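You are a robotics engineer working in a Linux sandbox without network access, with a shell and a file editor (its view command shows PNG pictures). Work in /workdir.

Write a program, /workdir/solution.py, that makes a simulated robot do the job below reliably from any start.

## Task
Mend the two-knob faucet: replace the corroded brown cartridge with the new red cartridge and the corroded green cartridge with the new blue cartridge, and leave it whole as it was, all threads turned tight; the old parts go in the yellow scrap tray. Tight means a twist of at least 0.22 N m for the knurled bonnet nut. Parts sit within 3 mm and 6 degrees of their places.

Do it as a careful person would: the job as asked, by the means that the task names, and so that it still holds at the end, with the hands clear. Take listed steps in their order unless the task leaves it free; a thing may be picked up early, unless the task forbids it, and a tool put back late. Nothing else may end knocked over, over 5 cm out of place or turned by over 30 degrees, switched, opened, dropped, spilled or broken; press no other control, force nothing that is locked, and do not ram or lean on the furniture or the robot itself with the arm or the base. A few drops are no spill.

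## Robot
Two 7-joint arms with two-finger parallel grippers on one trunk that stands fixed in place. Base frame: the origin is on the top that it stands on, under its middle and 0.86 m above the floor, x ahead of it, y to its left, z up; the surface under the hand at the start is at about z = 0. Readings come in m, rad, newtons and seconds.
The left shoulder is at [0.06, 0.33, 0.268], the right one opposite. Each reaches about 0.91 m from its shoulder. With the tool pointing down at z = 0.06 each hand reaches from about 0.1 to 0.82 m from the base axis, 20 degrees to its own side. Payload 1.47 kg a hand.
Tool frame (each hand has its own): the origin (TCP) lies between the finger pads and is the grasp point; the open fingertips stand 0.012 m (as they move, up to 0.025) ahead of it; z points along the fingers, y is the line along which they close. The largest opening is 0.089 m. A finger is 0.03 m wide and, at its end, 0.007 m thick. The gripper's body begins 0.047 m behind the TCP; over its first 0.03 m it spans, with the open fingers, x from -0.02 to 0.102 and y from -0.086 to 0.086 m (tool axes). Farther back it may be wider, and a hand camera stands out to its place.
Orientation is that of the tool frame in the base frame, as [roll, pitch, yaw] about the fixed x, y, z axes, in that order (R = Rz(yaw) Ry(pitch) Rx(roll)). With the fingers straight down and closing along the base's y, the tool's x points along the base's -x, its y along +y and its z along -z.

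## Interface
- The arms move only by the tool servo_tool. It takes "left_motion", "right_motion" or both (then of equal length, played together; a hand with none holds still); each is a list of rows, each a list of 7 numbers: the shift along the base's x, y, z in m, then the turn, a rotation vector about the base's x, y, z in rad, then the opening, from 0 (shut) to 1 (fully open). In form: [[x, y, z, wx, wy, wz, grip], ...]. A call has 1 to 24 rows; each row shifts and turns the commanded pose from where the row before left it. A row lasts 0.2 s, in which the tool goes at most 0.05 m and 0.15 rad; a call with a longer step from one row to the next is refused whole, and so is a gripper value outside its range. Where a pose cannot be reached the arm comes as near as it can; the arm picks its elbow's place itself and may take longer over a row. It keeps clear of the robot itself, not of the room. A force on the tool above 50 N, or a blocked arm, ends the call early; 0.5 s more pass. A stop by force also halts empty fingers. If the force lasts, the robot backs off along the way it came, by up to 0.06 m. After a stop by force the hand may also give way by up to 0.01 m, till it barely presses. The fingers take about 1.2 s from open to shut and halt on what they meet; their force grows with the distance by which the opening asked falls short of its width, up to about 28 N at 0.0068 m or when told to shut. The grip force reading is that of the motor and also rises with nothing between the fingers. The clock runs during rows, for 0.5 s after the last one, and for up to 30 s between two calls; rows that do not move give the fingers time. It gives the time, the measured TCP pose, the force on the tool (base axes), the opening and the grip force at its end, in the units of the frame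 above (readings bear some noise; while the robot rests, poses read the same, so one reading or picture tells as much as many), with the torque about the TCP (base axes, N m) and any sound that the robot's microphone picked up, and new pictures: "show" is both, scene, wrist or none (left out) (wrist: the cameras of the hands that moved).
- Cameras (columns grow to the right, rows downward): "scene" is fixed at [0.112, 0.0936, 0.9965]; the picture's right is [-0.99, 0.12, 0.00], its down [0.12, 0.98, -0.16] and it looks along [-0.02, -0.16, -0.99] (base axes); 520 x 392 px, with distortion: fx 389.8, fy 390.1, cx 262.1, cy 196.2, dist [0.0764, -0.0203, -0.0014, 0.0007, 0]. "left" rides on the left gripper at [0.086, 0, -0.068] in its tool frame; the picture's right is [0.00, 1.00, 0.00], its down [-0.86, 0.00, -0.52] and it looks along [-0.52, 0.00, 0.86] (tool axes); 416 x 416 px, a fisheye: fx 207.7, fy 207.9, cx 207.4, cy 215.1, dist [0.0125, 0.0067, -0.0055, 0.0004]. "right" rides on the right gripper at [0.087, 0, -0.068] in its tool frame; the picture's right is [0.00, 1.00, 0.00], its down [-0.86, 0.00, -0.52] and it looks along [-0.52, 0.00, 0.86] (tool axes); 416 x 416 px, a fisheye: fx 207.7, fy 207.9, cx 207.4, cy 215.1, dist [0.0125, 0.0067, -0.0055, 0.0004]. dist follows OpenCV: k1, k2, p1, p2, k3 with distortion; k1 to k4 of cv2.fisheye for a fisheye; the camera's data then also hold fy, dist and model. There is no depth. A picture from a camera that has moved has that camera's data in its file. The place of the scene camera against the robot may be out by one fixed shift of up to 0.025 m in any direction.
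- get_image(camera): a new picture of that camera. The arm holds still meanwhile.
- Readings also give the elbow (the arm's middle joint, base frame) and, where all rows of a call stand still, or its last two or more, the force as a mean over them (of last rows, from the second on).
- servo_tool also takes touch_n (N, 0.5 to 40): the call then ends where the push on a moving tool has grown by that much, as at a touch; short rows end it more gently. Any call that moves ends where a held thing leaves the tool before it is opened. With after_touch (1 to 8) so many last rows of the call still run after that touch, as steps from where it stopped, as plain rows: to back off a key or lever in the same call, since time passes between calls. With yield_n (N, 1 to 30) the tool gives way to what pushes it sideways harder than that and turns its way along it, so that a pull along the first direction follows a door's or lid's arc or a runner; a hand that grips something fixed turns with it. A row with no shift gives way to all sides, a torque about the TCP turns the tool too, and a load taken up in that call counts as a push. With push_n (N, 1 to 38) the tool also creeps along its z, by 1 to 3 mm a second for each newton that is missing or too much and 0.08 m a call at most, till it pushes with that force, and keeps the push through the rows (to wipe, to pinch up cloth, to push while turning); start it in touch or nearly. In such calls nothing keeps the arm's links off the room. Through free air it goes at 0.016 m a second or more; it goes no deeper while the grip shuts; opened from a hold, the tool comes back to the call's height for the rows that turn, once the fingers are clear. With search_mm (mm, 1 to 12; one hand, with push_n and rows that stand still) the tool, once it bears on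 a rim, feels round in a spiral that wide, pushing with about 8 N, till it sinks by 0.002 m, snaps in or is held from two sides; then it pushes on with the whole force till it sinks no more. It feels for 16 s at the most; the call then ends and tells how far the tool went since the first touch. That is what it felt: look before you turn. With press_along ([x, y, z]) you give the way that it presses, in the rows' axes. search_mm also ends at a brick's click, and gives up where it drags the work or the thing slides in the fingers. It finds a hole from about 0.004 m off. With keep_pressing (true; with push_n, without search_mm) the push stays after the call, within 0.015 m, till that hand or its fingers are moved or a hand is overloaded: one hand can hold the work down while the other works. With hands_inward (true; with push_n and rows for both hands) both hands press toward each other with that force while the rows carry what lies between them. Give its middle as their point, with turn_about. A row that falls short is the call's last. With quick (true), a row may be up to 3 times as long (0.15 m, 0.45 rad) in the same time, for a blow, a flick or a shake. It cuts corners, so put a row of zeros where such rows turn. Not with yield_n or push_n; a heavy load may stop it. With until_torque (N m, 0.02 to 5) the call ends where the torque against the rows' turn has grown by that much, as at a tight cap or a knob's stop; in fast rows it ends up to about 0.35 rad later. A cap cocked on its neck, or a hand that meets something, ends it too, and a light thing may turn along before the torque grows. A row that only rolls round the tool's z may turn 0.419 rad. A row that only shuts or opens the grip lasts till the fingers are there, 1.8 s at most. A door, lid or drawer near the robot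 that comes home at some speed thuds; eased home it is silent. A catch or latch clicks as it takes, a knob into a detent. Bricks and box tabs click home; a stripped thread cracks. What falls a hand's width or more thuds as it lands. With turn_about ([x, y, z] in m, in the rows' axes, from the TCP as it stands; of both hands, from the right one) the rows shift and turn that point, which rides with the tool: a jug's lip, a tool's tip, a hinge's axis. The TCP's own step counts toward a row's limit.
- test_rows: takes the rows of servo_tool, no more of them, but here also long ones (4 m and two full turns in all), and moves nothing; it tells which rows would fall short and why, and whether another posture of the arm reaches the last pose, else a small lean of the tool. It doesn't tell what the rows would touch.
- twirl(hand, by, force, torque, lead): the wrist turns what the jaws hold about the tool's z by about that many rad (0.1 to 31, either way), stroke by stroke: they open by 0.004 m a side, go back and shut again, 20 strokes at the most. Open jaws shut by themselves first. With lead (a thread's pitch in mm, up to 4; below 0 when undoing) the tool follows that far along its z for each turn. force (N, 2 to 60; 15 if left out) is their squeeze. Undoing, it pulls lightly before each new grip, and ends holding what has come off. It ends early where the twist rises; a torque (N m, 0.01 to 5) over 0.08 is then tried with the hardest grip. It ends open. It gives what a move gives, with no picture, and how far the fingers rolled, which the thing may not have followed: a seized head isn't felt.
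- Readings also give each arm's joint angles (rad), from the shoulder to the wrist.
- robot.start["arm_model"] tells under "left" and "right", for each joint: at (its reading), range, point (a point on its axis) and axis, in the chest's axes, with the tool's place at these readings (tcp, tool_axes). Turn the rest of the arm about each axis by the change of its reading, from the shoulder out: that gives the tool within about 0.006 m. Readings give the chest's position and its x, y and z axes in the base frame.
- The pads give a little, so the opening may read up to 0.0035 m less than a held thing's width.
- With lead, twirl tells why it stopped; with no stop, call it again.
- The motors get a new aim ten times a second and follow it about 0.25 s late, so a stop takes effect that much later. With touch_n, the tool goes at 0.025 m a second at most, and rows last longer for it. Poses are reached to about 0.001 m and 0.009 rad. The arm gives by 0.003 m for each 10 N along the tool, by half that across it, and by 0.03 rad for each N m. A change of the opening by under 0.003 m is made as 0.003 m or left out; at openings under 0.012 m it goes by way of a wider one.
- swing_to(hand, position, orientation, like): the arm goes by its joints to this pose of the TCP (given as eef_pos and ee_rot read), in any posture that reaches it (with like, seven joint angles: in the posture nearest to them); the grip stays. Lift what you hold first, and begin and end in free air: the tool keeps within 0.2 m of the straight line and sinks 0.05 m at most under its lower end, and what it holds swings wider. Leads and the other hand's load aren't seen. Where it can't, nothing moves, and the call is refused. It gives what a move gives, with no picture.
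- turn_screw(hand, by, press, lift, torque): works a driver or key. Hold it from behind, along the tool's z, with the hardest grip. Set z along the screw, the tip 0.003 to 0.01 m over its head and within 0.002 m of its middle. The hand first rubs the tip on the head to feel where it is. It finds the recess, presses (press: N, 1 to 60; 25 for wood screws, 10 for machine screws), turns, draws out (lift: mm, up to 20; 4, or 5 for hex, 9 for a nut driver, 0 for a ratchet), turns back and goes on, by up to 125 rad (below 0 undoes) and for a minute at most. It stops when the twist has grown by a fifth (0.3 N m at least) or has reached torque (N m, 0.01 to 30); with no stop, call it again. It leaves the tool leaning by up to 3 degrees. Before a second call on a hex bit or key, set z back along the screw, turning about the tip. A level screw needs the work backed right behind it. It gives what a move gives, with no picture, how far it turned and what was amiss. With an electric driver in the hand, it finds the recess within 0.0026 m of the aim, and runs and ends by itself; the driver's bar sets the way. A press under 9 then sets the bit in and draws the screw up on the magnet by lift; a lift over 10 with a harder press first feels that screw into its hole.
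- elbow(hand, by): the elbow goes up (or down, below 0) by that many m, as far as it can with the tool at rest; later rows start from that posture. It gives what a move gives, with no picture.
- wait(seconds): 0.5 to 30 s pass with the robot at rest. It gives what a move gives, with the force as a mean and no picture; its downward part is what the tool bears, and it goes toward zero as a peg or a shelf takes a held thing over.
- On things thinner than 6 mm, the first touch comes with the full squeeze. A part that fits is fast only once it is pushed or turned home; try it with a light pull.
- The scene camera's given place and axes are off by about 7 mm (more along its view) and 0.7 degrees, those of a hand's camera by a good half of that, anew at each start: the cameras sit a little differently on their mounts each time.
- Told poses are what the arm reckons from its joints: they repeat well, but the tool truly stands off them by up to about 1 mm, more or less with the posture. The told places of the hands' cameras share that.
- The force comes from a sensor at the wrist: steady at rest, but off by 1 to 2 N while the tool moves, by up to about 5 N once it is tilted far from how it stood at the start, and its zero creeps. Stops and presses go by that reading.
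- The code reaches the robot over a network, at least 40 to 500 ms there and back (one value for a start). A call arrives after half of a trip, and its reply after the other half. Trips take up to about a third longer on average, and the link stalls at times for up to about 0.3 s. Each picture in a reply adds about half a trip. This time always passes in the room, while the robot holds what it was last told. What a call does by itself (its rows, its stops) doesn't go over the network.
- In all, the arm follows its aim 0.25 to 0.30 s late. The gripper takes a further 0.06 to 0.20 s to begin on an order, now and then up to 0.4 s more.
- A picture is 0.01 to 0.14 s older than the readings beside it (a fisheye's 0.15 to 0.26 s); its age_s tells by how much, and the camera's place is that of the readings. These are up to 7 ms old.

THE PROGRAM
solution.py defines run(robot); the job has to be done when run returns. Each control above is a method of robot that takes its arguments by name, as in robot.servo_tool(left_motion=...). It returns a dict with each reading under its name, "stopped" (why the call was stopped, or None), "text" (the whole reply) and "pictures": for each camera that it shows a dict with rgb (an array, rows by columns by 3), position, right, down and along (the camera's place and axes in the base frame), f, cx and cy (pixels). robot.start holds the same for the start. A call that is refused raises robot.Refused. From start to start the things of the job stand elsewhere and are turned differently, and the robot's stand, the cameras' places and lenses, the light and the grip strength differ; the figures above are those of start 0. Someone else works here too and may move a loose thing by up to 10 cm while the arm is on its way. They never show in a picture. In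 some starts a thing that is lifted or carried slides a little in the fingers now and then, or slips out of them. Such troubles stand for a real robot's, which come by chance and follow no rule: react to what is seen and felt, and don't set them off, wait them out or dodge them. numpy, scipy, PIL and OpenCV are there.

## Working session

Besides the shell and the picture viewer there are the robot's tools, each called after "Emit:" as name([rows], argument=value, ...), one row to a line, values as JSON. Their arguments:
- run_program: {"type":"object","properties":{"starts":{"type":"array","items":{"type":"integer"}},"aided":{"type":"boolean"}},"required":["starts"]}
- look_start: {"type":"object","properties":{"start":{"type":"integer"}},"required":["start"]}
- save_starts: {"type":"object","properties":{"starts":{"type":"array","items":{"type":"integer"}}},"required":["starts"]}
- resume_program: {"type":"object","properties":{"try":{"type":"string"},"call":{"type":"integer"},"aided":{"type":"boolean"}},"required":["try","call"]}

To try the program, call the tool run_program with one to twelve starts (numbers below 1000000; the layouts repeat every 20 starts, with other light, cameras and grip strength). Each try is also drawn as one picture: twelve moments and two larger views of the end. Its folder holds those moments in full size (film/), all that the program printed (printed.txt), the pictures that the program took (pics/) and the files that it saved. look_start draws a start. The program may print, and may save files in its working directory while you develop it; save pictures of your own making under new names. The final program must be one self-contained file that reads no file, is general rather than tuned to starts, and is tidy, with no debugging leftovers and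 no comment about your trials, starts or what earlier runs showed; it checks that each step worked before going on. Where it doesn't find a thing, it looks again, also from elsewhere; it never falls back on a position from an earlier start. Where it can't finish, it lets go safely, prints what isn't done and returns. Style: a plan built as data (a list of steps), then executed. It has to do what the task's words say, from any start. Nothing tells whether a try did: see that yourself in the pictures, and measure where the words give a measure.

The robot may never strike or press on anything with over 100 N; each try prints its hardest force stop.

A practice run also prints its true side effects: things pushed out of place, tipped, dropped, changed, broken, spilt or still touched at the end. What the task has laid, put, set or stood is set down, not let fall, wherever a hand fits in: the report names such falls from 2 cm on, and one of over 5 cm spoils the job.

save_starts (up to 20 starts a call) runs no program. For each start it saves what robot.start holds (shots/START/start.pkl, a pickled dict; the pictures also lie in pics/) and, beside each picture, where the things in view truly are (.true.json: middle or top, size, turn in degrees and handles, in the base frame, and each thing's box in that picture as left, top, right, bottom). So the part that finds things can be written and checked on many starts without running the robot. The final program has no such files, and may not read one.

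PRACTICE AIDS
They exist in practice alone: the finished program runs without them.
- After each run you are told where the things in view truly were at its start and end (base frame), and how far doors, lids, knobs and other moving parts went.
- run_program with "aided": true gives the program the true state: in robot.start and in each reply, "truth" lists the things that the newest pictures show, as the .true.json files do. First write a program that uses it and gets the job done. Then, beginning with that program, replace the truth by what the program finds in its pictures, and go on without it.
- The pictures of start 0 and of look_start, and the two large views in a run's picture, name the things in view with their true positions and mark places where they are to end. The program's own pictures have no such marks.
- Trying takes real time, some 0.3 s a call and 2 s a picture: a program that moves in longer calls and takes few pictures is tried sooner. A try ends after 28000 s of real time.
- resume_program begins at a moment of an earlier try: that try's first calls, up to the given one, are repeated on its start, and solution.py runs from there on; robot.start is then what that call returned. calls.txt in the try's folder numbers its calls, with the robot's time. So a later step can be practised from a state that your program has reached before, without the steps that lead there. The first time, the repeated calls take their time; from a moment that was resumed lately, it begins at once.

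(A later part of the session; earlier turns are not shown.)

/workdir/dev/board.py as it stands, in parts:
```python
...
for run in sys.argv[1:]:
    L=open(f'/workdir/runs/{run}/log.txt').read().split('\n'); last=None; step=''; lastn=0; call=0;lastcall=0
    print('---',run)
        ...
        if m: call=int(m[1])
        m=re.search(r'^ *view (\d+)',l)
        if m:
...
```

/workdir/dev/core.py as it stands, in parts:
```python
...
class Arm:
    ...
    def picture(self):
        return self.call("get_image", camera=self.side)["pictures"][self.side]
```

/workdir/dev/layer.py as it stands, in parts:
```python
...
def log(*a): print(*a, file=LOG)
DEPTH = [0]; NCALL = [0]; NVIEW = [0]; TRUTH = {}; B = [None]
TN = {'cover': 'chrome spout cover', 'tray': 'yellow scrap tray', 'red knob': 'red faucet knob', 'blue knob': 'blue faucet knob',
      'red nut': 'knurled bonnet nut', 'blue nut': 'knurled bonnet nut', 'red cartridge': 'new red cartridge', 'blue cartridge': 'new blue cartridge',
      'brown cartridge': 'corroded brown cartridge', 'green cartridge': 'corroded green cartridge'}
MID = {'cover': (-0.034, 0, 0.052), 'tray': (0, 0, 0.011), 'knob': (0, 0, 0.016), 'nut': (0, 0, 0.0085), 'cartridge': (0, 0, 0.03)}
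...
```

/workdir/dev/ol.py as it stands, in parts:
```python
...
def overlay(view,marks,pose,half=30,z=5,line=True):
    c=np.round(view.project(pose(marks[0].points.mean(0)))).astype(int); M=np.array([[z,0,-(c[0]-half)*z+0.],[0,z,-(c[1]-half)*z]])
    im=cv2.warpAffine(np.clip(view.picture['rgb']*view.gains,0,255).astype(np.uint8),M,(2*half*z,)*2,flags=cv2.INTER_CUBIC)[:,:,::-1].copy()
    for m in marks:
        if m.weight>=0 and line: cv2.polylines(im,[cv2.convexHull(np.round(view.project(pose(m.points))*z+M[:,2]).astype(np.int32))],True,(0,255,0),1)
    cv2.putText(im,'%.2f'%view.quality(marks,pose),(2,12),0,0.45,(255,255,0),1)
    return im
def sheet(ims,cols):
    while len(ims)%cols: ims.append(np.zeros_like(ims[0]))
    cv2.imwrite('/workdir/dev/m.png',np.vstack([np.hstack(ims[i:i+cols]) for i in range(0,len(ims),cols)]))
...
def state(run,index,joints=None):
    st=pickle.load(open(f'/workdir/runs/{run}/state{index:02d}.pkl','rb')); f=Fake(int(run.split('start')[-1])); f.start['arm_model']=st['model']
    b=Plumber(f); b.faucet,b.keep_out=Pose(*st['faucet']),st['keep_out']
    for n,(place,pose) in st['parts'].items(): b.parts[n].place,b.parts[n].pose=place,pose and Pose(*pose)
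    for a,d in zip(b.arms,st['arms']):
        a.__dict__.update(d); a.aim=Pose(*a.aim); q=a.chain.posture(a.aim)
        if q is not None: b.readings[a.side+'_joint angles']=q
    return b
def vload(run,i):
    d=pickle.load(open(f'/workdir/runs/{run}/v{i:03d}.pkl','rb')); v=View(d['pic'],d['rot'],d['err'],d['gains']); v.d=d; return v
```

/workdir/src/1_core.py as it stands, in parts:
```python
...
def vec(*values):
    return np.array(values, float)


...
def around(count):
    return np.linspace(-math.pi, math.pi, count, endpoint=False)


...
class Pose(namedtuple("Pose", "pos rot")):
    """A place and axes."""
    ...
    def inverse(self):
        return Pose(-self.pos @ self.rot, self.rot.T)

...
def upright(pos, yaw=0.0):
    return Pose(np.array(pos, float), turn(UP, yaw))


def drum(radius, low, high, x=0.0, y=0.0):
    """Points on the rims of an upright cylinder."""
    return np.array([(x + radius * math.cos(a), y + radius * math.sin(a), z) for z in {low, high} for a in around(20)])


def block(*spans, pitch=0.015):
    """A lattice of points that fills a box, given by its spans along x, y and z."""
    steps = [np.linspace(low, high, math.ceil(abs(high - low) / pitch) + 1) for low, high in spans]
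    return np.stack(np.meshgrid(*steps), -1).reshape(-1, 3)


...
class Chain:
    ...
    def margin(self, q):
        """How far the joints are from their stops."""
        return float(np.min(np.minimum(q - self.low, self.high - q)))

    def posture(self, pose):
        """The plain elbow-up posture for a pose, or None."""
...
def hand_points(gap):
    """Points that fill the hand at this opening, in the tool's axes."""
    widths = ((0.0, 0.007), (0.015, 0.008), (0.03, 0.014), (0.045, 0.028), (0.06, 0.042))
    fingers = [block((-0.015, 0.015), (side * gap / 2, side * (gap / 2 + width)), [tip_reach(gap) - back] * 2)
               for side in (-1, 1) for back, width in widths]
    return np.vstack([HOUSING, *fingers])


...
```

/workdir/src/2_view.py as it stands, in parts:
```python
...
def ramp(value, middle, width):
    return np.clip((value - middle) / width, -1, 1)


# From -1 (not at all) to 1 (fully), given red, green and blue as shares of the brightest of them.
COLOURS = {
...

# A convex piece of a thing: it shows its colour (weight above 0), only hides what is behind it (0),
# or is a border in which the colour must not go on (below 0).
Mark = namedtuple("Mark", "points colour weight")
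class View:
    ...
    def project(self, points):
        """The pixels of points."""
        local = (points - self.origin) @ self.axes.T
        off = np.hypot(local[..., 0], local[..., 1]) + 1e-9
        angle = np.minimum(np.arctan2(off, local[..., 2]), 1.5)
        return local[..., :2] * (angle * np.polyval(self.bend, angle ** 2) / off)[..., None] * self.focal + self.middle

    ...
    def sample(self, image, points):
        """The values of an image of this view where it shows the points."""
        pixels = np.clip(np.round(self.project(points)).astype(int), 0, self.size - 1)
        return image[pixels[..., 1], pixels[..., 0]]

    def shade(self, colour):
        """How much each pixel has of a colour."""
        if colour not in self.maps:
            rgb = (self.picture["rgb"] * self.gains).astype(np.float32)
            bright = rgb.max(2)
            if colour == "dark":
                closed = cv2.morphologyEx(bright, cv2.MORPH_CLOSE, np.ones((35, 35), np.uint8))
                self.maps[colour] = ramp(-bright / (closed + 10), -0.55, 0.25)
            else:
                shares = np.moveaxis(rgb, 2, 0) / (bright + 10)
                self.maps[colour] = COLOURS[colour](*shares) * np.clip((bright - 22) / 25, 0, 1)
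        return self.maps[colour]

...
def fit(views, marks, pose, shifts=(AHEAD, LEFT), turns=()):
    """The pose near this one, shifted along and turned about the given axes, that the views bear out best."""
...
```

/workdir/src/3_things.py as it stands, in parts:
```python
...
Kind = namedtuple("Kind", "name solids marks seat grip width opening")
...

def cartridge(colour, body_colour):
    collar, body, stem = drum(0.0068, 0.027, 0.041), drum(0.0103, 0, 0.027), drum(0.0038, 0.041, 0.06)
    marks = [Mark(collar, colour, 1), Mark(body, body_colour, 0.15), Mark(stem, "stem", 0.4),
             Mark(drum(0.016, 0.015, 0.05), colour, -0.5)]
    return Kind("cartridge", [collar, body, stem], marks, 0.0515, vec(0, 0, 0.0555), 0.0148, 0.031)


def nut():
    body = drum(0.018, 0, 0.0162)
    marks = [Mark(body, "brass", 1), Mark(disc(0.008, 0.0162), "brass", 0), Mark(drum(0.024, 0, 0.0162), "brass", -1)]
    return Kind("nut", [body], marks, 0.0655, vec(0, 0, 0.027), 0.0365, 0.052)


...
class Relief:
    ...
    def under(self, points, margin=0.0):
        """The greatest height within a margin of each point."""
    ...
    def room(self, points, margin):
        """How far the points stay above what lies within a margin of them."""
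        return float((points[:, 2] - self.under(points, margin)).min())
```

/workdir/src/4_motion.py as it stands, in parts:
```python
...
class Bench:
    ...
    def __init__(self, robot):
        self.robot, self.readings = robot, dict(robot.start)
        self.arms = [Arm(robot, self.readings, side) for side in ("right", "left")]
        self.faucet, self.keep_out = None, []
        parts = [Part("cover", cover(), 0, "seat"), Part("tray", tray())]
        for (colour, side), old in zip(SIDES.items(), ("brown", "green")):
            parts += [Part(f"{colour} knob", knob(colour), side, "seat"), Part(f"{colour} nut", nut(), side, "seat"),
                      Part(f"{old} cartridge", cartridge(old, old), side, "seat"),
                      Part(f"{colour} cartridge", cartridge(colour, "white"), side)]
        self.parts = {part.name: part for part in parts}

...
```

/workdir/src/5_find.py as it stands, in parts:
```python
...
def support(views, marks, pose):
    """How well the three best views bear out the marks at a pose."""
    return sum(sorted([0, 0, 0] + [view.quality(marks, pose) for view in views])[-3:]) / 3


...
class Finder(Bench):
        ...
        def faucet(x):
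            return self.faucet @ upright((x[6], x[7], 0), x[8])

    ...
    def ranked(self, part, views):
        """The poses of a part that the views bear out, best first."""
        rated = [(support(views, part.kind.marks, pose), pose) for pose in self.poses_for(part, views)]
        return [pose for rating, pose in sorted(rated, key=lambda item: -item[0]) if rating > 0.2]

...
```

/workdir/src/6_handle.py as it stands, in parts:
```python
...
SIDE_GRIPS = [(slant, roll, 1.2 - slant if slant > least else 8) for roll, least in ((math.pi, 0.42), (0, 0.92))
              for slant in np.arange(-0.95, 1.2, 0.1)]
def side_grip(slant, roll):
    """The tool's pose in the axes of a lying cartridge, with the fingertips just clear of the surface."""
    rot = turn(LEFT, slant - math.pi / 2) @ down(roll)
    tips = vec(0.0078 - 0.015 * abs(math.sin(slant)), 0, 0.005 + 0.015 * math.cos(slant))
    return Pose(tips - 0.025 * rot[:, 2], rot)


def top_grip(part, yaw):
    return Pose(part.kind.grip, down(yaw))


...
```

```bash
cd /workdir && cat > /tmp/a.py <<'E'
exec(open('/workdir/dev/ol.py').read())
ims=[]
def st_from(run,idx,v):
    b=state(run,idx); d=vload(run,v).d; b.faucet=Pose(*d['faucet'])
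    for n,(pl,po) in d['parts'].items(): b.parts[n].place,b.parts[n].pose=pl,po and Pose(*po)
    return b
run='025_start56'; b=st_from(run,9,74); p=b.parts['red nut']; p.pose=upright((0.228,-0.135,0.012)); p.place='bench'
print(b.faucet.pos,[(n,q.place,np.round(q.pose.pos,3)) for n,q in b.parts.items() if q.place in('bench','tray')])
relief=b.relief([p]); hand=hand_points(0.052)
for arm in b.arms:
    r=[]
    for yaw in around(24):
        g=p.pose@top_grip(p,yaw); q=arm.chain.posture(g)
        r.append('%s%s'%('c' if relief.room(g(hand),0.0025)<0.001 else '.', 'n' if q is None else 'm' if arm.chain.margin(q)<0.1 else '.'))
    print(arm.side,r)
for r,n in (('025_start56',72),('025_start56',74),('025_start44',27),('025_start44',29)):
    v=vload(r,n); ims.append(np.clip(v.picture['rgb']*v.gains,0,255).astype(np.uint8)[:,:,::-1])
sheet(ims,4)
E
python3 /tmp/a.py; W=190 dev/L 025_start56 "screw_on', 'red" | grep -A12 "< locate"|head -30;  W=190 dev/L 025_start44 | grep -vE "^ *#[0-9]+ . t[0-9]+ [0-9]+ \[" | tail -n +28| head -40
```

```text
[0.2837 0.0802 0.    ] [('cover', 'bench', array([ 0.241, -0.24 ,  0.   ])), ('tray', 'bench', array([0.295, 0.28 , 0.012])), ('red knob', 'bench', array([ 0.179, -0.01 ,  0.012])), ('red nut', 'bench', array([ 0.228, -0.135,  0.012])), ('brown cartridge', 'tray', array([0.307, 0.253, 0.016])), ('blue knob', 'bench', array([ 0.308, -0.068,  0.012])), ('blue cartridge', 'bench', array([ 0.247, -0.102,  0.012]))]
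right ['c.', 'c.', 'c.', 'c.', 'c.', 'c.', 'c.', 'c.', 'c.', 'c.', 'c.', 'c.', 'c.', 'c.', 'c.', 'cm', 'c.', 'c.', 'c.', 'c.', 'c.', 'c.', 'c.', 'c.']
left ['c.', 'c.', 'c.', 'c.', 'c.', 'c.', 'c.', 'cn', 'cm', 'c.', 'c.', 'c.', 'c.', 'c.', 'c.', 'c.', 'c.', 'c.', 'c.', 'c.', 'c.', 'c.', 'c.', 'c.']
      < locate [0.228 -0.135 0.021] tilt 0 ERR [0. 0.8 -0.5] tt 0 ty 100.0
       TROUBLE no hand finds a way there
     TROUBLE no hand finds a way there
   TROUBLE no hand finds a way there
> back_off 
   #553 r t809 1 [0.3295 -0.4393 0.3011] j7 -1.79 F [0.3, -0.1, -0.3] Tz -0.01 g 0.058 
   #554 l t810 1 [0.2276 -0.1369 0.1693] j7 -0.40 F [0.3, -0.4, 0.3] Tz 0.0 g 0.064 
   #555 l t811 1 [0.2263 -0.1373 0.1793] j7 -0.39 F [0.4, 0.1, -0.2] Tz 0.01 g 0.064 
> screw_on red nut
  > bring red nut 
    > park red nut
    > sight_faucet 
       #557 r t812 3 [0.3295 -0.4393 0.3011] j7 -1.79 F [0.2, 0.0, -0.4] Tz -0.01 g 0.058 
  < calibrate [0.3362 -0.0305 0. ] yaw -0.003 ERR [1.2 -0.5] ty -90.0 cam [-6.9 -0.5 0.3 1.5 8.4 2.3] gains [0.99 1. 0.95]
  > ranked tray 
  < ranked [('0.73', '[0.345 0.179 0.023] tilt 0'), ('0.23', '[0.267 -0.57 0.011] tilt 0')]
  > locate tray
     view 23 
     view 24 
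     view 25 
    > ranked tray 
    < ranked [('0.65', '[0.345 0.177 0.023] tilt 0 ERR [0.4 -0.8 0.] tt 0 ty -90.0')]
  < locate [0.345 0.177 0.023] tilt 0 ERR [0.4 -0.8 0.] tt 0 ty -90.0
  > ranked red cartridge 
  < ranked [('0.70', '[0.422 -0.152 0.027] tilt 51 ERR [-1. -0.8 0.8] tt 50 ty -87.0'), ('0.24', '[0.298 0.427 0.01] tilt 90 ERR [-124.6 578.2 -15.7] ttilt 50 tyaw -87.0')]
  > locate red cartridge
     view 26 
     view 27 
     view 28 
    > ranked red cartridge 
    < ranked [('0.69', '[0.423 -0.152 0.026] tilt 53 ERR [-0.3 -0.5 0.4] tt 50 ty -87.0')]
  < locate [0.423 -0.152 0.026] tilt 53 ERR [-0.3 -0.5 0.4] tt 50 ty -87.0
  > ranked blue cartridge 
  < ranked [('0.59', '[0.149 -0.224 0.01] tilt 90 ERR [0.4 -0.5 0.3] tt 90 ty -89.0')]
  > locate blue cartridge
     view 29 
     view 30 
       test: left hand FS: row 3, 4, 5, 6, 7, 8, 9 (row 3: the arm would meet the other arm; short by 0.0 m and 0.192 rad; another posture of the arm reaches the last pose)
     view 31 
    > ranked blue cartridge 
    < ranked [('0.68', '[0.15 -0.224 0.01] tilt 90 ERR [0.7 -0.5 0.3] tt 90 ty -89.0')]
  < locate [0.15 -0.224 0.01] tilt 90 ERR [0.7 -0.5 0.3] tt 90 ty -89.0
===== ('stand_up', 'red cartridge') calls 143 t 177.7 real 20:28:03
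> stand_up red cartridge
  > park red cartridge
  > pick red cartridge
     TROUBLE no hand finds a way there
   TROUBLE no hand finds a way there
> back_off 
> stand_up red cartridge
  > park red cartridge
  > pick red cartridge
     TROUBLE no hand finds a way there
```

View /workdir/dev/m.png

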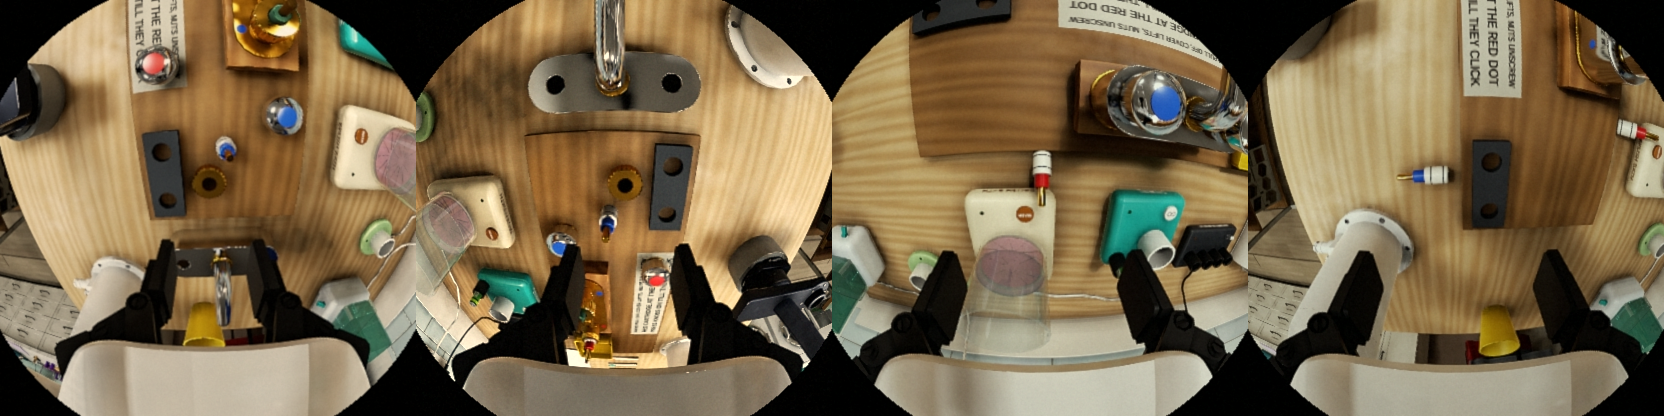

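```bash
cd /workdir && cat > /tmp/a.py <<'E'
exec(open('/workdir/dev/ol.py').read())
b=state('025_start44',1); p=b.parts['red cartridge']; print(p.pose.pos,b.faucet.inverse()(p.pose.pos),p.pose.rot)
relief=b.relief([p]); hand=hand_points(0.031)
for slant,roll,cost in SIDE_GRIPS:
    g=p.pose@side_grip(slant,roll); pts=g(hand); r=pts[:,2]-relief.under(pts,0.0025); k=r.argmin()
    print('%.2f %.1f'%(slant,roll),'room %.4f'%r[k],np.round(b.faucet.inverse()(pts[k]),3),np.round(hand[k],3),[None if (q:=a.chain.posture(g)) is None else round(a.chain.margin(q),2) for a in b.arms])
E
python3 /tmp/a.py; W=190 dev/L 025_start45 "stand_up', 'red" | grep -vE "^ *#[0-9]+ . t[0-9]+ [0-9]+ \[" | head -60
```

```text
[ 0.3989 -0.1509  0.0082] [ 0.063  -0.1202  0.0082] [[ 0.6084  0.0272  0.7932]
 [-0.0168  0.9996 -0.0214]
 [-0.7935 -0.0003  0.6086]]
-0.95 3.1 room -0.1190 [ 0.013 -0.061  0.003] [-0.015 -0.058 -0.035] [0.25, 0.24]
-0.85 3.1 room -0.1130 [ 0.013 -0.061  0.009] [-0.015 -0.058 -0.035] [0.27, 0.27]
-0.75 3.1 room -0.1070 [ 0.014 -0.061  0.015] [-0.015 -0.058 -0.035] [0.21, 0.31]
-0.65 3.1 room -0.1011 [ 0.015 -0.062  0.021] [-0.015 -0.058 -0.035] [None, 0.35]
-0.55 3.1 room -0.0954 [ 0.017 -0.062  0.027] [-0.015 -0.058 -0.035] [None, 0.41]
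-0.45 3.1 room -0.0898 [ 0.019 -0.062  0.032] [-0.015 -0.058 -0.035] [None, 0.48]
-0.35 3.1 room -0.0766 [-0.004 -0.069  0.045] [-0.022 -0.05  -0.062] [None, 0.56]
-0.25 3.1 room -0.0809 [-0.009 -0.068  0.041] [-0.038 -0.05  -0.062] [0.25, 0.66]
-0.15 3.1 room -0.0729 [-0.005 -0.068  0.049] [-0.038 -0.05  -0.062] [0.25, 0.79]
-0.05 3.1 room -0.0653 [-0.    -0.069  0.057] [-0.038 -0.05  -0.062] [0.24, 0.95]
0.05 3.1 room -0.0570 [ 0.004 -0.069  0.065] [-0.038 -0.05  -0.062] [0.28, 1.13]
0.15 3.1 room -0.0592 [ 0.136 -0.106  0.131] [ 0.102 -0.016 -0.05 ] [0.51, 1.22]
0.25 3.1 room -0.0641 [ 0.146 -0.106  0.126] [ 0.102 -0.016 -0.05 ] [0.5, 1.24]
0.35 3.1 room -0.0741 [ 0.143 -0.106  0.116] [ 0.089 -0.016 -0.05 ] [0.47, 1.28]
0.45 3.1 room -0.0827 [ 0.138 -0.106  0.107] [ 0.076 -0.016 -0.05 ] [0.49, 1.33]
0.55 3.1 room -0.0885 [ 0.145 -0.106  0.102] [ 0.076 -0.016 -0.05 ] [0.55, 1.39]
0.65 3.1 room -0.0952 [ 0.139 -0.106  0.095] [ 0.063 -0.016 -0.05 ] [0.63, 1.42]
0.75 3.1 room -0.1053 [ 0.183 -0.107  0.085] [ 0.102 -0.016 -0.05 ] [0.72, 1.38]
0.85 3.1 room -0.1163 [ 0.188 -0.107  0.074] [ 0.102 -0.016 -0.05 ] [0.81, 1.32]
0.95 3.1 room -0.1280 [ 0.191 -0.107  0.062] [ 0.102 -0.016 -0.05 ] [0.9, 1.26]
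1.05 3.1 room -0.7402 [ 0.231 -0.069  0.26 ] [ 0.055 -0.055 -0.258] [0.99, 1.18]
1.15 3.1 room -0.8034 [ 0.228 -0.069  0.197] [ 0.055 -0.055 -0.206] [1.09, 1.09]
-0.95 0.0 room -0.1190 [ 0.013 -0.061  0.003] [ 0.015  0.058 -0.035] [0.29, 1.06]
-0.85 0.0 room -0.1130 [ 0.013 -0.061  0.009] [ 0.015  0.058 -0.035] [0.36, 1.14]
-0.75 0.0 room -0.1070 [ 0.014 -0.061  0.015] [ 0.015  0.058 -0.035] [0.33, 1.21]
-0.65 0.0 room -0.1011 [ 0.015 -0.062  0.021] [ 0.015  0.058 -0.035] [0.44, 1.22]
-0.55 0.0 room -0.0954 [ 0.017 -0.062  0.027] [ 0.015  0.058 -0.035] [0.42, 1.21]
-0.45 0.0 room -0.0898 [ 0.019 -0.062  0.032] [ 0.015  0.058 -0.035] [0.39, 1.2]
-0.35 0.0 room -0.0766 [-0.004 -0.069  0.045] [ 0.022  0.05  -0.062] [0.41, 1.2]
-0.25 0.0 room -0.0809 [-0.009 -0.068  0.041] [ 0.038  0.05  -0.062] [0.25, 1.2]
-0.15 0.0 room -0.0729 [-0.005 -0.068  0.049] [ 0.038  0.05  -0.062] [0.25, 1.2]
-0.05 0.0 room -0.0653 [-0.    -0.069  0.057] [ 0.038  0.05  -0.062] [0.24, 1.21]
0.05 0.0 room -0.0570 [ 0.004 -0.069  0.065] [ 0.038  0.05  -0.062] [0.28, 1.21]
0.15 0.0 room -0.0481 [ 0.009 -0.069  0.074] [ 0.038  0.05  -0.062] [0.51, 1.22]
0.25 0.0 room -0.0264 [ 0.008 -0.069  0.096] [ 0.038  0.05  -0.077] [0.5, 1.24]
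0.35 0.0 room -0.0225 [ 0.095 -0.098  0.023] [-0.015  0.022  0.025] [0.47, 1.24]
0.45 0.0 room -0.0232 [ 0.094 -0.098  0.022] [-0.015  0.022  0.025] [0.49, 1.07]
0.55 0.0 room -0.0240 [ 0.093 -0.098  0.021] [-0.015  0.022  0.025] [0.55, 0.94]
0.65 0.0 room -0.0251 [ 0.091 -0.098  0.02 ] [-0.015  0.022  0.025] [0.42, 0.83]
0.75 0.0 room -0.0113 [ 0.091 -0.097  0.034] [-0.015  0.024  0.01 ] [0.33, 0.75]
0.85 0.0 room -0.0486 [ 0.136 -0.072  0.141] [-0.038  0.05  -0.106] [0.27, 0.68]
0.95 0.0 room -0.0836 [ 0.138 -0.072  0.106] [-0.038  0.05  -0.077] [0.23, 0.63]
1.05 0.0 room -0.7402 [ 0.231 -0.069  0.26 ] [-0.055  0.055 -0.258] [0.2, 0.6]
1.15 0.0 room -0.8034 [ 0.228 -0.069  0.197] [-0.055  0.055 -0.206] [0.18, 0.58]
===== ('stand_up', 'red cartridge') calls 144 t 190.2 real 20:27:18
> stand_up red cartridge
  > park red cartridge
  > pick red cartridge
    > confirm left red cartridge
       view 32 
    < confirm (True, 'q 0.80', '[0.24 -0.293 0.01] tilt 90 ERR [-2.5 3. 0.3] tt 90 ty 8.0')
    > lower_around left red cartridge 
       #153 l t202 1 {'touch_n': 5} [0.2385 -0.2762 0.0309] j7 -0.12 F [0.0, -0.3, -0.4] Tz 0.02 g 0.0312 
  > park red cartridge
    > set_down left bench
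       #160 l t213 1 {'touch_n': 2.5} [0.2481 0.1796 0.0423] j7 -2.72 F [-0.4, -0.1, 1.0] Tz 0.0 g 0.0196 TOUCH 
    > confirm left red cartridge
       view 33 
    < confirm (True, 'q 0.85', '[0.23 0.182 0.022] tilt 90 ERR [2.1 1.5 0.3] tt 90 ty -90.0')
  > pick red cartridge
       test: right hand FS: row 10, 11, 12 (row 10: the arm would meet the other arm; short by 0.034 m and 0.035 rad; noposture; it does with the tool turned by
     noway right [0.228 0.1815 0.0885] wrist [0.0768 0.185 0.2875] x [-0.8 0. -0.6]
       test: right hand FS: row 10, 11, 12 (row 10: the arm would meet the other arm; short by 0.011 m and 0.017 rad; noposture; it does with the tool turned by
     noway right [0.2293 0.1815 0.0887] wrist [0.0986 0.1845 0.3018] x [-0.9 0. -0.5]
       test: right hand FS: row 11 (row 11: the arm would meet the other arm; short by 0.015 m and 0.0 rad; noposture; it does with the tool turned by [-0.157, 
       test: right hand FS: row 12 (row 12: the arm would meet the other arm; short by 0.015 m and 0.0 rad; noposture; it does with the tool turned by [-0.157, 
       test: right hand FS: row 17 (row 17: the arm would meet the other arm; short by 0.017 m and 0.0 rad; noposture; it does with the tool turned by [-0.157, 
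     noway right [0.2307 0.1815 0.0885] wrist [0.122 0.184 0.3136] x [-0.9 0. -0.4]
    > confirm left red cartridge
       view 34 
    < confirm (True, 'q 0.84', '[0.23 0.181 0.022] tilt 90 ERR [2.4 1.4 0.3] tt 90 ty -90.0')
    > lower_around left red cartridge 
       #181 l t233 1 {'touch_n': 5} [0.247 0.1818 0.0423] j7 -2.69 F [0.1, -0.2, -0.3] Tz -0.01 g 0.0308 
  > park red cartridge
    > set_down left bench
       #189 l t242 1 {'touch_n': 2.5} [0.2479 0.1798 0.0422] j7 -2.68 F [-0.2, -0.2, 0.7] Tz -0.01 g 0.02 TOUCH 
    > confirm left red cartridge
       view 35 
    < confirm (True, 'q 0.84', '[0.231 0.181 0.022] tilt 90 ERR [2.9 1.8 0.3] tt 90 ty -90.0')
  > pick red cartridge
       test: right hand FS: row 10, 11, 12 (row 10: the arm would meet the other arm; short by 0.007 m and 0.0 rad; noposture; it does with the tool turned by [
     noway right [0.23 0.1808 0.0887] wrist [0.0994 0.1805 0.3018] x [-0.9 -0. -0.5]
    > confirm right red cartridge
       view 36 
    < confirm (True, 'q 0.75', '[0.23 0.179 0.022] tilt 90 ERR [2.3 0.2 0.3] tt 90 ty -90.0')
    > lower_around right red cartridge 
       #204 r t261 1 {'touch_n': 5} [0.2305 0.1794 0.0437] j7 -1.07 F [-0.8, 0.5, -0.2] Tz -0.02 g 0.0312 
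  > park red cartridge
       test: right hand FS: row 4, 5, 6, 7, 8, 9, 10, 11, 12, 13, 14, 15, 16 (row 4: the arm would meet the other arm; short by 0.0 m and 0.14 rad; noposture; i
       test: right hand FS: row 4, 5, 6, 7, 8, 9, 10, 11, 12, 13, 14, 15, 16 (row 4: the arm would meet the other arm; short by 0.0 m and 0.14 rad; noposture; i
       test: right hand FS: row 4, 5, 6, 7, 8, 9, 10, 11, 12, 13, 14, 15, 16 (row 4: the arm would meet the other arm; short by 0.0 m and 0.122 rad; noposture; 
     noway right [0.2272 0.1791 0.0669] wrist [0.0024 0.1781 0.1761] x [0.4 0. 0.9]
       test: right hand FS: row 4, 5, 6, 7, 8, 9, 10, 11, 12, 13, 14, 15, 16 (row 4: the arm would meet the other arm; short by 0.0 m and 0.122 rad; noposture; 
       test: right hand FS: row 4, 5, 6, 7, 8, 9, 10, 11, 12, 13, 14, 15, 16 (row 4: the arm would meet the other arm; short by 0.0 m and 0.14 rad; noposture; i
       test: right hand FS: row 5, 6, 7, 8, 9, 10, 11, 12, 13, 14, 15, 16 (row 5: the arm would meet the other arm; short by 0.0 m and 0.314 rad; noposture; it 
     noway right [0.2659 0.1792 0.0669] wrist [0.041 0.1782 0.1761] x [0.4 0. 0.9]
       test: right hand FS: row 4, 5, 6, 7, 8, 9, 10, 11, 12, 13, 14, 15, 16 (row 4: the arm would meet the other arm; short by 0.0 m and 0.14 rad; another posture of the arm reaches the las
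     noway right [0.2078 0.209 0.0669] wrist [-0.0171 0.208 0.1761] x [0.4 0. 0.9]
       test: right hand FS: row 4, 5, 6, 7, 8, 9, 10, 11, 12, 13, 14, 15, 16 (row 4: the arm would meet the other arm; short by 0.0 m and 0.122 rad; noposture; 
     noway right [0.2465 0.2091 0.0669] wrist [0.0216 0.2081 0.1761] x [0.4 0. 0.9]
       test: right hand FS: row 4, 5, 6, 7, 8, 9, 10, 11, 12, 13, 14, 15, 16 (row 4: the arm would meet the other arm; short by 0.0 m and 0.122 rad; noposture; 
     noway right [0.2851 0.2093 0.0669] wrist [0.0602 0.2083 0.1761] x [0.4 0. 0.9]
       test: right hand FS: row 2, 3, 4, 5, 6, 7, 8, 9, 10, 11, 12, 13, 14, 15 (row 2: the arm would meet the other arm; short by 0.002 m and 0.14 rad; another posture of the arm reaches the
       test: right hand FS: row 4, 5, 6, 7, 8, 9, 10, 11, 12, 13, 14, 15, 16 (row 4: the arm would meet the other arm; short by 0.0 m and 0.105 rad; another posture of the arm reaches the la
```

```bash
cd /workdir && W=150 dev/L 025_start45 "stand_up', 'red" | grep -vE "^ *#[0-9]+ . t[0-9]+ [0-9]+ \[|test:|noway|view|> confirm|> lower" | sed -n '20,60p'; cat runs/025_start45/printed.txt; for r in 40 41 42 43 49 52 56 57 58 59; do echo -n "$r: "; grep -E "until_torque|===== \('screw|< tighten" runs/025_start$r/log.txt | awk '/=====/{printf "| "} /until_torque/{printf "s"} /tighten/{printf " %s ", $3}'; echo; done; grep -c noway runs/025*/log.txt
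```

```text
       #204 r t261 1 {'touch_n': 5} [0.2305 0.1794 0.0437] j7 -1.07 F [-0.8, 0.5, -0.2] Tz -0.02 g 0.0312 
  > park red cartridge
    > set_down right bench
       #223 r t271 1 {'touch_n': 2.5} [0.2319 0.1793 0.0435] j7 -1.51 F [-0.7, 0.9, 0.8] Tz -0.04 g 0.0196 TOUCH 
    < confirm (True, 'q 0.76', '[0.232 0.179 0.022] tilt 90 ERR [2.3 0.2 0.3] tt 90 ty -90.0')
  > pick red cartridge
    < confirm (True, 'q 0.76', '[0.232 0.179 0.022] tilt 90 ERR [1.9 0.2 0.3] tt 90 ty -90.0')
       #247 r t284 1 {'touch_n': 5} [0.2328 0.1788 0.0431] j7 -1.50 F [-0.9, 0.8, 0.2] Tz -0.05 g 0.0308 
   TROUBLE the red cartridge does not stay upright
> back_off 
> stand_up red cartridge
  > park red cartridge
    > set_down right bench
       #259 r t297 1 {'touch_n': 2.5} [0.2327 0.179 0.0431] j7 -1.50 F [-0.7, 0.8, 0.6] Tz -0.04 g 0.02 TOUCH 
    < confirm (True, 'q 0.75', '[0.232 0.179 0.022] tilt 90 ERR [2.4 -0.1 0.3] tt 90 ty -89.0')
  > pick red cartridge
    < confirm (True, 'q 0.77', '[0.232 0.179 0.022] tilt 90 ERR [2.2 -0.2 0.3] tt 90 ty -89.0')
       #283 r t311 1 {'touch_n': 5} [0.2331 0.179 0.0433] j7 -1.50 F [-0.6, 0.8, 0.0] Tz -0.03 g 0.0308 
  > park red cartridge
    > set_down right bench
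       #291 r t320 1 {'touch_n': 2.5} [0.2328 0.1792 0.0434] j7 -1.49 F [-0.7, 0.8, 0.6] Tz -0.07 g 0.02 TOUCH 
    < confirm (True, 'q 0.77', '[0.232 0.179 0.022] tilt 90 ERR [2.4 0.3 0.3] tt 90 ty -89.0')
  > pick red cartridge
    < confirm (True, 'q 0.77', '[0.233 0.179 0.022] tilt 90 ERR [2.6 0.3 0.3] tt 90 ty -89.0')
       #315 r t333 1 {'touch_n': 5} [0.2338 0.1795 0.0431] j7 -1.48 F [-0.3, 0.8, -0.1] Tz -0.04 g 0.0308 
  > park red cartridge
    > set_down right bench
       #324 r t342 1 {'touch_n': 2.5} [0.2317 0.1786 0.0435] j7 -1.49 F [-1.2, 0.7, 0.7] Tz -0.05 g 0.02 TOUCH 
    < confirm (True, 'q 0.76', '[0.231 0.179 0.022] tilt 90 ERR [2.1 -0.1 0.3] tt 90 ty -88.0')
  > pick red cartridge
    < confirm (True, 'q 0.77', '[0.231 0.179 0.022] tilt 90 ERR [2.2 -0.2 0.3] tt 90 ty -88.0')
       #349 r t355 1 {'touch_n': 5} [0.2327 0.1789 0.0435] j7 -1.49 F [-0.4, 0.7, -0.1] Tz -0.01 g 0.0308 
  > park red cartridge
    > set_down right bench
       #359 r t364 1 {'touch_n': 2.5} [0.2331 0.1788 0.0432] j7 -1.47 F [-0.8, 0.6, 0.3] Tz -0.02 g 0.02 TOUCH 
    < confirm (True, 'q 0.77', '[0.233 0.179 0.022] tilt 90 ERR [2.5 -0.3 0.3] tt 90 ty -88.0')
  > pick red cartridge
    < confirm (True, 'q 0.76', '[0.233 0.179 0.022] tilt 90 ERR [2.7 -0.2 0.3] tt 90 ty -88.0')
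       #386 r t378 1 {'touch_n': 5} [0.2339 0.1791 0.0439] j7 -1.48 F [-0.4, 0.7, -0.2] Tz -0.03 g 0.0308 
   TROUBLE the red cartridge does not stay upright
> back_off 
stand_up red cartridge: the red cartridge does not stay upright
stand_up red cartridge: the red cartridge does not stay upright
stand_up red cartridge: the red cartridge does not stay upright
stand_up red cartridge: the red cartridge does not stay upright
stand_up red cartridge: the red cartridge does not stay upright
Not done: stand_up red cartridge; stand_up blue cartridge; take_off blue knob; take_off red knob; take_off cover; take_off red nut; scrap brown cartridge; insert red cartridge; screw_on red nut; take_off blue nut; scrap green cartridge; insert blue cartridge; screw_on blue nut; fit_cover cover; fit_knob red knob; fit_knob blue knob; check_scrap brown cartridge; check_scrap green cartridge; inspect
40: | ssss 0.72 | ssss 0.64 
41: | ssss 0.46 
42: | ssss 0.44 
43: | ssss 0.42 
49: | ssss 0.7 | ssss 0.6 
52: | ssss 0.56 | ssss 0.56 
56: | 
57: | ssss 0.77 | ssss 0.5 
58: | ssss 0.61 | ssss 0.5 
59: | ssss 0.54 | ssss 0.71 
runs/025_start40/log.txt:4
runs/025_start41/log.txt:5
runs/025_start42/log.txt:0
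runs/025_start43/log.txt:1
runs/025_start44/log.txt:0
runs/025_start45/log.txt:87
runs/025_start49/log.txt:3
runs/025_start52/log.txt:1
runs/025_start56/log.txt:0
runs/025_start57/log.txt:0
runs/025_start58/log.txt:0
runs/025_start59/log.txt:0
```

```bash
cd /workdir && cp -r src /tmp/src_025 && python3 - <<'E'
import re
def sub(f,a,b,c=1):
    s=open(f).read(); assert s.count(a)>=1,(f,a); open(f,'w').write(s.replace(a,b) if c==0 else s.replace(a,b,c))
f='src/2_view.py'
s=open(f).read()
a=s.index('# From -1'); b=s.index('# A convex piece')
s=s[:a]+'''# From -1 (not at all) to 1 (fully), given red, green and blue as shares of the brightest of them,
# and the pixel's brightness as a share of that of its surroundings.
COLOURS = {
    "red": lambda r, g, b, lit: ramp(r - g - abs(g - b), 0.3, 0.2),
    "blue": lambda r, g, b, lit: ramp(b - np.maximum(r, g), 0.17, 0.2),
    "white": lambda r, g, b, lit: ramp(np.minimum(np.minimum(r, g), b), 0.62, 0.15).clip(-0.4),
    "stem": lambda r, g, b, lit: np.minimum(ramp(b, 0.3, -0.1), ramp(g, 0.4, 0.1)).clip(-0.4),
    "brass": lambda r, g, b, lit: np.maximum(ramp(b + 0.6 * (1 - r), 0.23, -0.07), ramp(g - b, 0.42, 0.08)),
    "yellow": lambda r, g, b, lit: np.minimum(ramp(g - b, 0.45, 0.12), ramp(g - r, -0.25, 0.06)).clip(-0.5),
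    "green": lambda r, g, b, lit: np.minimum(ramp(g - r, 0.03, 0.12), ramp(g - b, 0.14, 0.08)).clip(-0.5),
    "brown": lambda r, g, b, lit: np.minimum(ramp(r - g, 0.29, 0.06), ramp(lit, 0.68, -0.15)).clip(-0.5),
    "dark": lambda r, g, b, lit: ramp(lit, 0.55, -0.25),
}

'''+s[b:]
a=s.index('            if colour == "dark":'); b=s.index('        return self.maps[colour]')
s=s[:a]+'''            lit = bright / (cv2.morphologyEx(bright, cv2.MORPH_CLOSE, np.ones((35, 35), np.uint8)) + 10)
            trust = 1 if colour == "dark" else np.clip((bright - 22) / 25, 0, 1)
            self.maps[colour] = trust * COLOURS[colour](*np.moveaxis(rgb, 2, 0) / (bright + 10), lit)
'''+s[b:]
open(f,'w').write(s)
f='src/3_things.py'
s=open(f).read()
a=s.index('def cartridge('); b=s.index('def nut(')
s=s[:a]+'''def cartridge(colour, corroded):
    collar, body, stem = drum(0.0068, 0.027, 0.041), drum(0.0103, 0, 0.027), drum(0.0038, 0.041, 0.06)
    if corroded:
        marks = [Mark(np.vstack([collar, drum(0.0103, 0.012, 0.027)]), colour, 1), Mark(body, "dark", 0.3),
                 Mark(stem, "dark", 0.5), Mark(drum(0.018, -0.005, 0.05), colour, -1)]
    else:
        marks = [Mark(collar, colour, 1), Mark(body, "white", 0.15), Mark(stem, "stem", 0.4),
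                 Mark(drum(0.016, 0.015, 0.05), colour, -0.5)]
    return Kind("cartridge", [collar, body, stem], marks, 0.0515, vec(0, 0, 0.0555), 0.0148, 0.031)


'''+s[b:]
open(f,'w').write(s)
sub('src/4_motion.py','cartridge(old, old)','cartridge(old, True)')
sub('src/4_motion.py','cartridge(colour, "white")','cartridge(colour, False)')
E
cat > /tmp/a.py <<'E'
exec(open('/workdir/dev/ol.py').read())
import re
ims=[]
TN={'brown cartridge':'corroded brown cartridge','green cartridge':'corroded green cartridge','tray':'yellow scrap tray'}
for run in ['025_start40','025_start49','025_start52','025_start57','025_start58','025_start59']:
    L=open(f'runs/{run}/log.txt').read(); L=L[L.index("check_scrap"):]
    i=L.index('> locate brown'); ns=[int(x) for x in re.findall(r'view (\d+)',L[i:])[:11]]
    nt=[int(x) for x in re.findall(r'view (\d+)',L)[:3]]
    b=state(run,17); vs=[vload(run,n) for n in ns]
    for nm in TN:
        p=b.parts[nm]; c=[t for t in vs[0].d['truth'] if t['name']==TN[nm]][0]['centre']; keep=p.place; p.place=None
        for tag,V in (('near',vs[:3] if nm!='tray' else [vload(run,n) for n in nt]),('sweep',vs[3:])):
            r=b.ranked(p,V); print(run[-2:],nm,tag,[('%.2f'%support(V,p.kind.marks,q),np.round((q((0,0,0.03 if nm!='tray' else .011))-c)*1000).astype(int).tolist(),round(q.tilt,1)) for q in r])
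        p.place=keep
        if nm!='tray':
            for v in vs[:3]:
                q=fit([v],p.kind.marks,p.pose); ims.append(overlay(v,p.kind.marks,q,half=35,z=3))
sheet(ims,6)
E
python3 /tmp/a.py
```

```text
40 brown cartridge near [('0.43', [2, 1, 0], 0.0)]
40 brown cartridge sweep [('0.56', [2, 0, 0], 0.0), ('0.32', [21, -272, -24], 1.6)]
40 green cartridge near [('0.41', [1, 2, 0], 0.0)]
40 green cartridge sweep [('0.48', [2, 1, 0], 0.0)]
40 tray near [('0.44', [0, -1, 0], 0.0)]
40 tray sweep [('0.41', [1, 1, 0], 0.0)]
49 brown cartridge near [('0.44', [2, -1, 0], 0.0)]
49 brown cartridge sweep [('0.48', [2, -1, 0], 0.0)]
49 green cartridge near [('0.51', [1, 0, 0], 0.0)]
49 green cartridge sweep [('0.45', [1, 0, 0], 0.0)]
49 tray near [('0.31', [1, -1, 0], 0.0)]
49 tray sweep [('0.42', [1, 0, 0], 0.0)]
52 brown cartridge near [('0.53', [1, -2, 0], 0.0)]
52 brown cartridge sweep [('0.57', [1, -1, 0], 0.0), ('0.23', [-77, -655, -36], 1.6), ('0.23', [-109, -408, -24], 1.6), ('0.22', [-1, 82, -36], 1.6)]
52 green cartridge near [('0.55', [0, -1, 0], 0.0)]
52 green cartridge sweep [('0.54', [0, -1, 0], 0.0)]
52 tray near [('0.47', [1, -2, 0], 0.0)]
52 tray sweep [('0.44', [1, -1, 0], 0.0)]
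57 brown cartridge near [('0.32', [2, -1, 0], 0.0)]
57 brown cartridge sweep [('0.51', [2, -1, 0], 0.0), ('0.21', [238, 305, -36], 1.6)]
57 green cartridge near [('0.51', [2, 0, 0], 0.0)]
57 green cartridge sweep [('0.53', [2, 0, 0], 0.0)]
57 tray near []
57 tray sweep [('0.34', [2, 0, 0], 0.0)]
58 brown cartridge near [('0.49', [1, 1, 0], 0.0)]
58 brown cartridge sweep [('0.54', [2, 2, 0], 0.0), ('0.24', [18, 70, -20], 1.6), ('0.23', [-101, -379, -9], 1.6)]
58 green cartridge near [('0.56', [0, 2, 0], 0.0)]
58 green cartridge sweep [('0.57', [1, 2, 0], 0.0)]
58 tray near [('0.49', [0, -1, 0], 0.0)]
58 tray sweep [('0.52', [1, 2, 0], 0.0)]
59 brown cartridge near [('0.40', [1, 0, 0], 0.0)]
59 brown cartridge sweep [('0.57', [2, 0, 0], 0.0), ('0.22', [-12, -86, -12], 1.1), ('0.21', [-103, -382, -9], 1.6)]
59 green cartridge near [('0.51', [0, 2, 0], 0.0)]
59 green cartridge sweep [('0.43', [1, 2, 0], 0.0)]
59 tray near []
59 tray sweep [('0.35', [0, 1, 0], 0.0)]
```

View /workdir/dev/m.png

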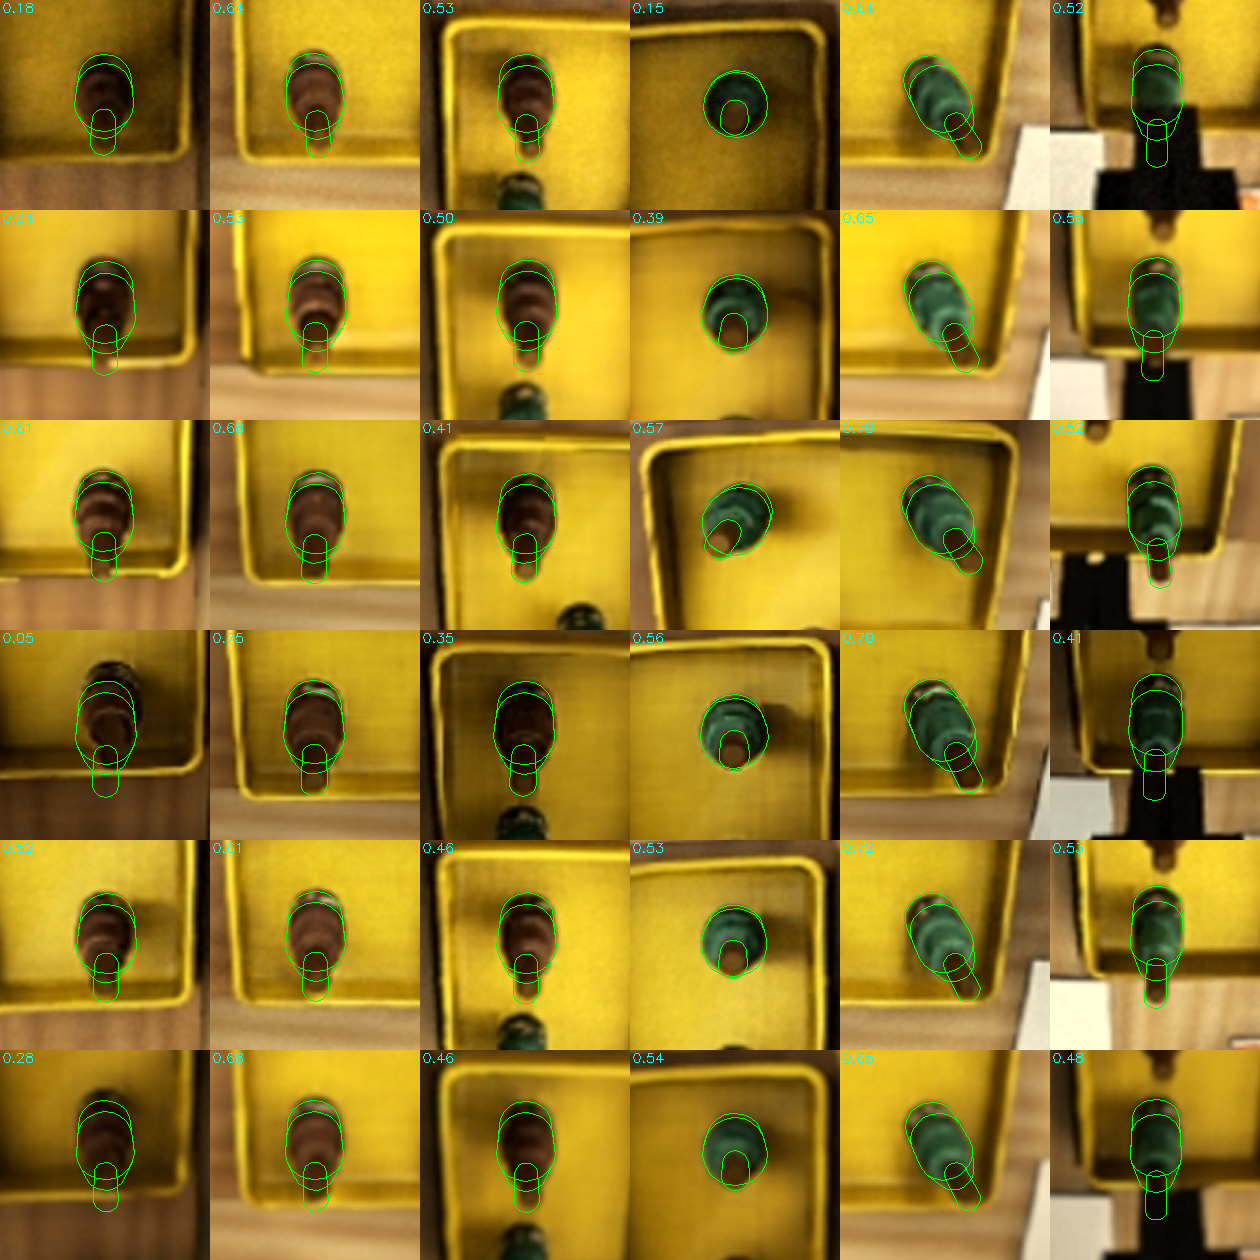

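```bash
cd /workdir && cat > /tmp/a.py <<'E'
exec(open('/workdir/dev/ol.py').read())
import re
ims=[]
for run in ['025_start49','025_start57','025_start59']:
    L=open(f'runs/{run}/log.txt').read(); L=L[L.index("check_scrap"):]
    nt=[int(x) for x in re.findall(r'view (\d+)',L)[:3]]
    b=state(run,17); p=b.parts['tray']
    for n in nt:
        v=vload(run,n); ims.append(overlay(v,p.kind.marks,p.pose,half=70,z=2,line=False))
        c=np.round(v.project(p.pose(p.points.mean(0)))).astype(int)
        ims.append(cv2.resize(cv2.cvtColor(((v.shade('yellow')+1)*127).astype(np.uint8)[c[1]-70:c[1]+70,c[0]-70:c[0]+70],cv2.COLOR_GRAY2BGR),(280,280)))
        s=v.sample(v.picture['rgb']*v.gains,p.pose(block((-0.035,-0.005),(-0.045,0.045),(0.004,0.004)))); br=s.max(1); sh=s/(br[:,None]+10)
        print(run,n,np.percentile(br,[10,50,90]).round(),'g-r',np.percentile(sh[:,1]-sh[:,0],[10,50,90]).round(2),'g-b',np.percentile(sh[:,1]-sh[:,2],[10,50,90]).round(2),v.gains)
sheet(ims,6)
E
python3 /tmp/a.py
```

```text
025_start49 88 [136. 189. 225.] g-r [-0.29 -0.24 -0.19] g-b [0.53 0.57 0.61] [1.0635 1.     0.8957]
025_start49 89 [186. 232. 248.] g-r [-0.25 -0.18 -0.16] g-b [0.56 0.61 0.64] [1.0635 1.     0.8957]
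025_start49 90 [199. 243. 262.] g-r [-0.22 -0.17 -0.16] g-b [0.54 0.57 0.6 ] [1.0635 1.     0.8957]
025_start57 81 [ 74. 148. 179.] g-r [-0.29 -0.23 -0.19] g-b [0.54 0.57 0.6 ] [0.9584 1.     0.9332]
025_start57 82 [ 48. 110. 142.] g-r [-0.32 -0.26 -0.24] g-b [0.5  0.58 0.6 ] [0.9584 1.     0.9332]
025_start57 83 [119. 181. 199.] g-r [-0.24 -0.19 -0.16] g-b [0.56 0.59 0.62] [0.9584 1.     0.9332]
025_start59 81 [ 94. 207. 237.] g-r [-0.28 -0.22 -0.17] g-b [0.57 0.59 0.64] [1.0675 1.     0.855 ]
025_start59 82 [112. 187. 214.] g-r [-0.27 -0.22 -0.19] g-b [0.59 0.64 0.65] [1.0675 1.     0.855 ]
025_start59 83 [102. 187. 214.] g-r [-0.28 -0.23 -0.2 ] g-b [0.54 0.58 0.61] [1.0675 1.     0.855 ]
```

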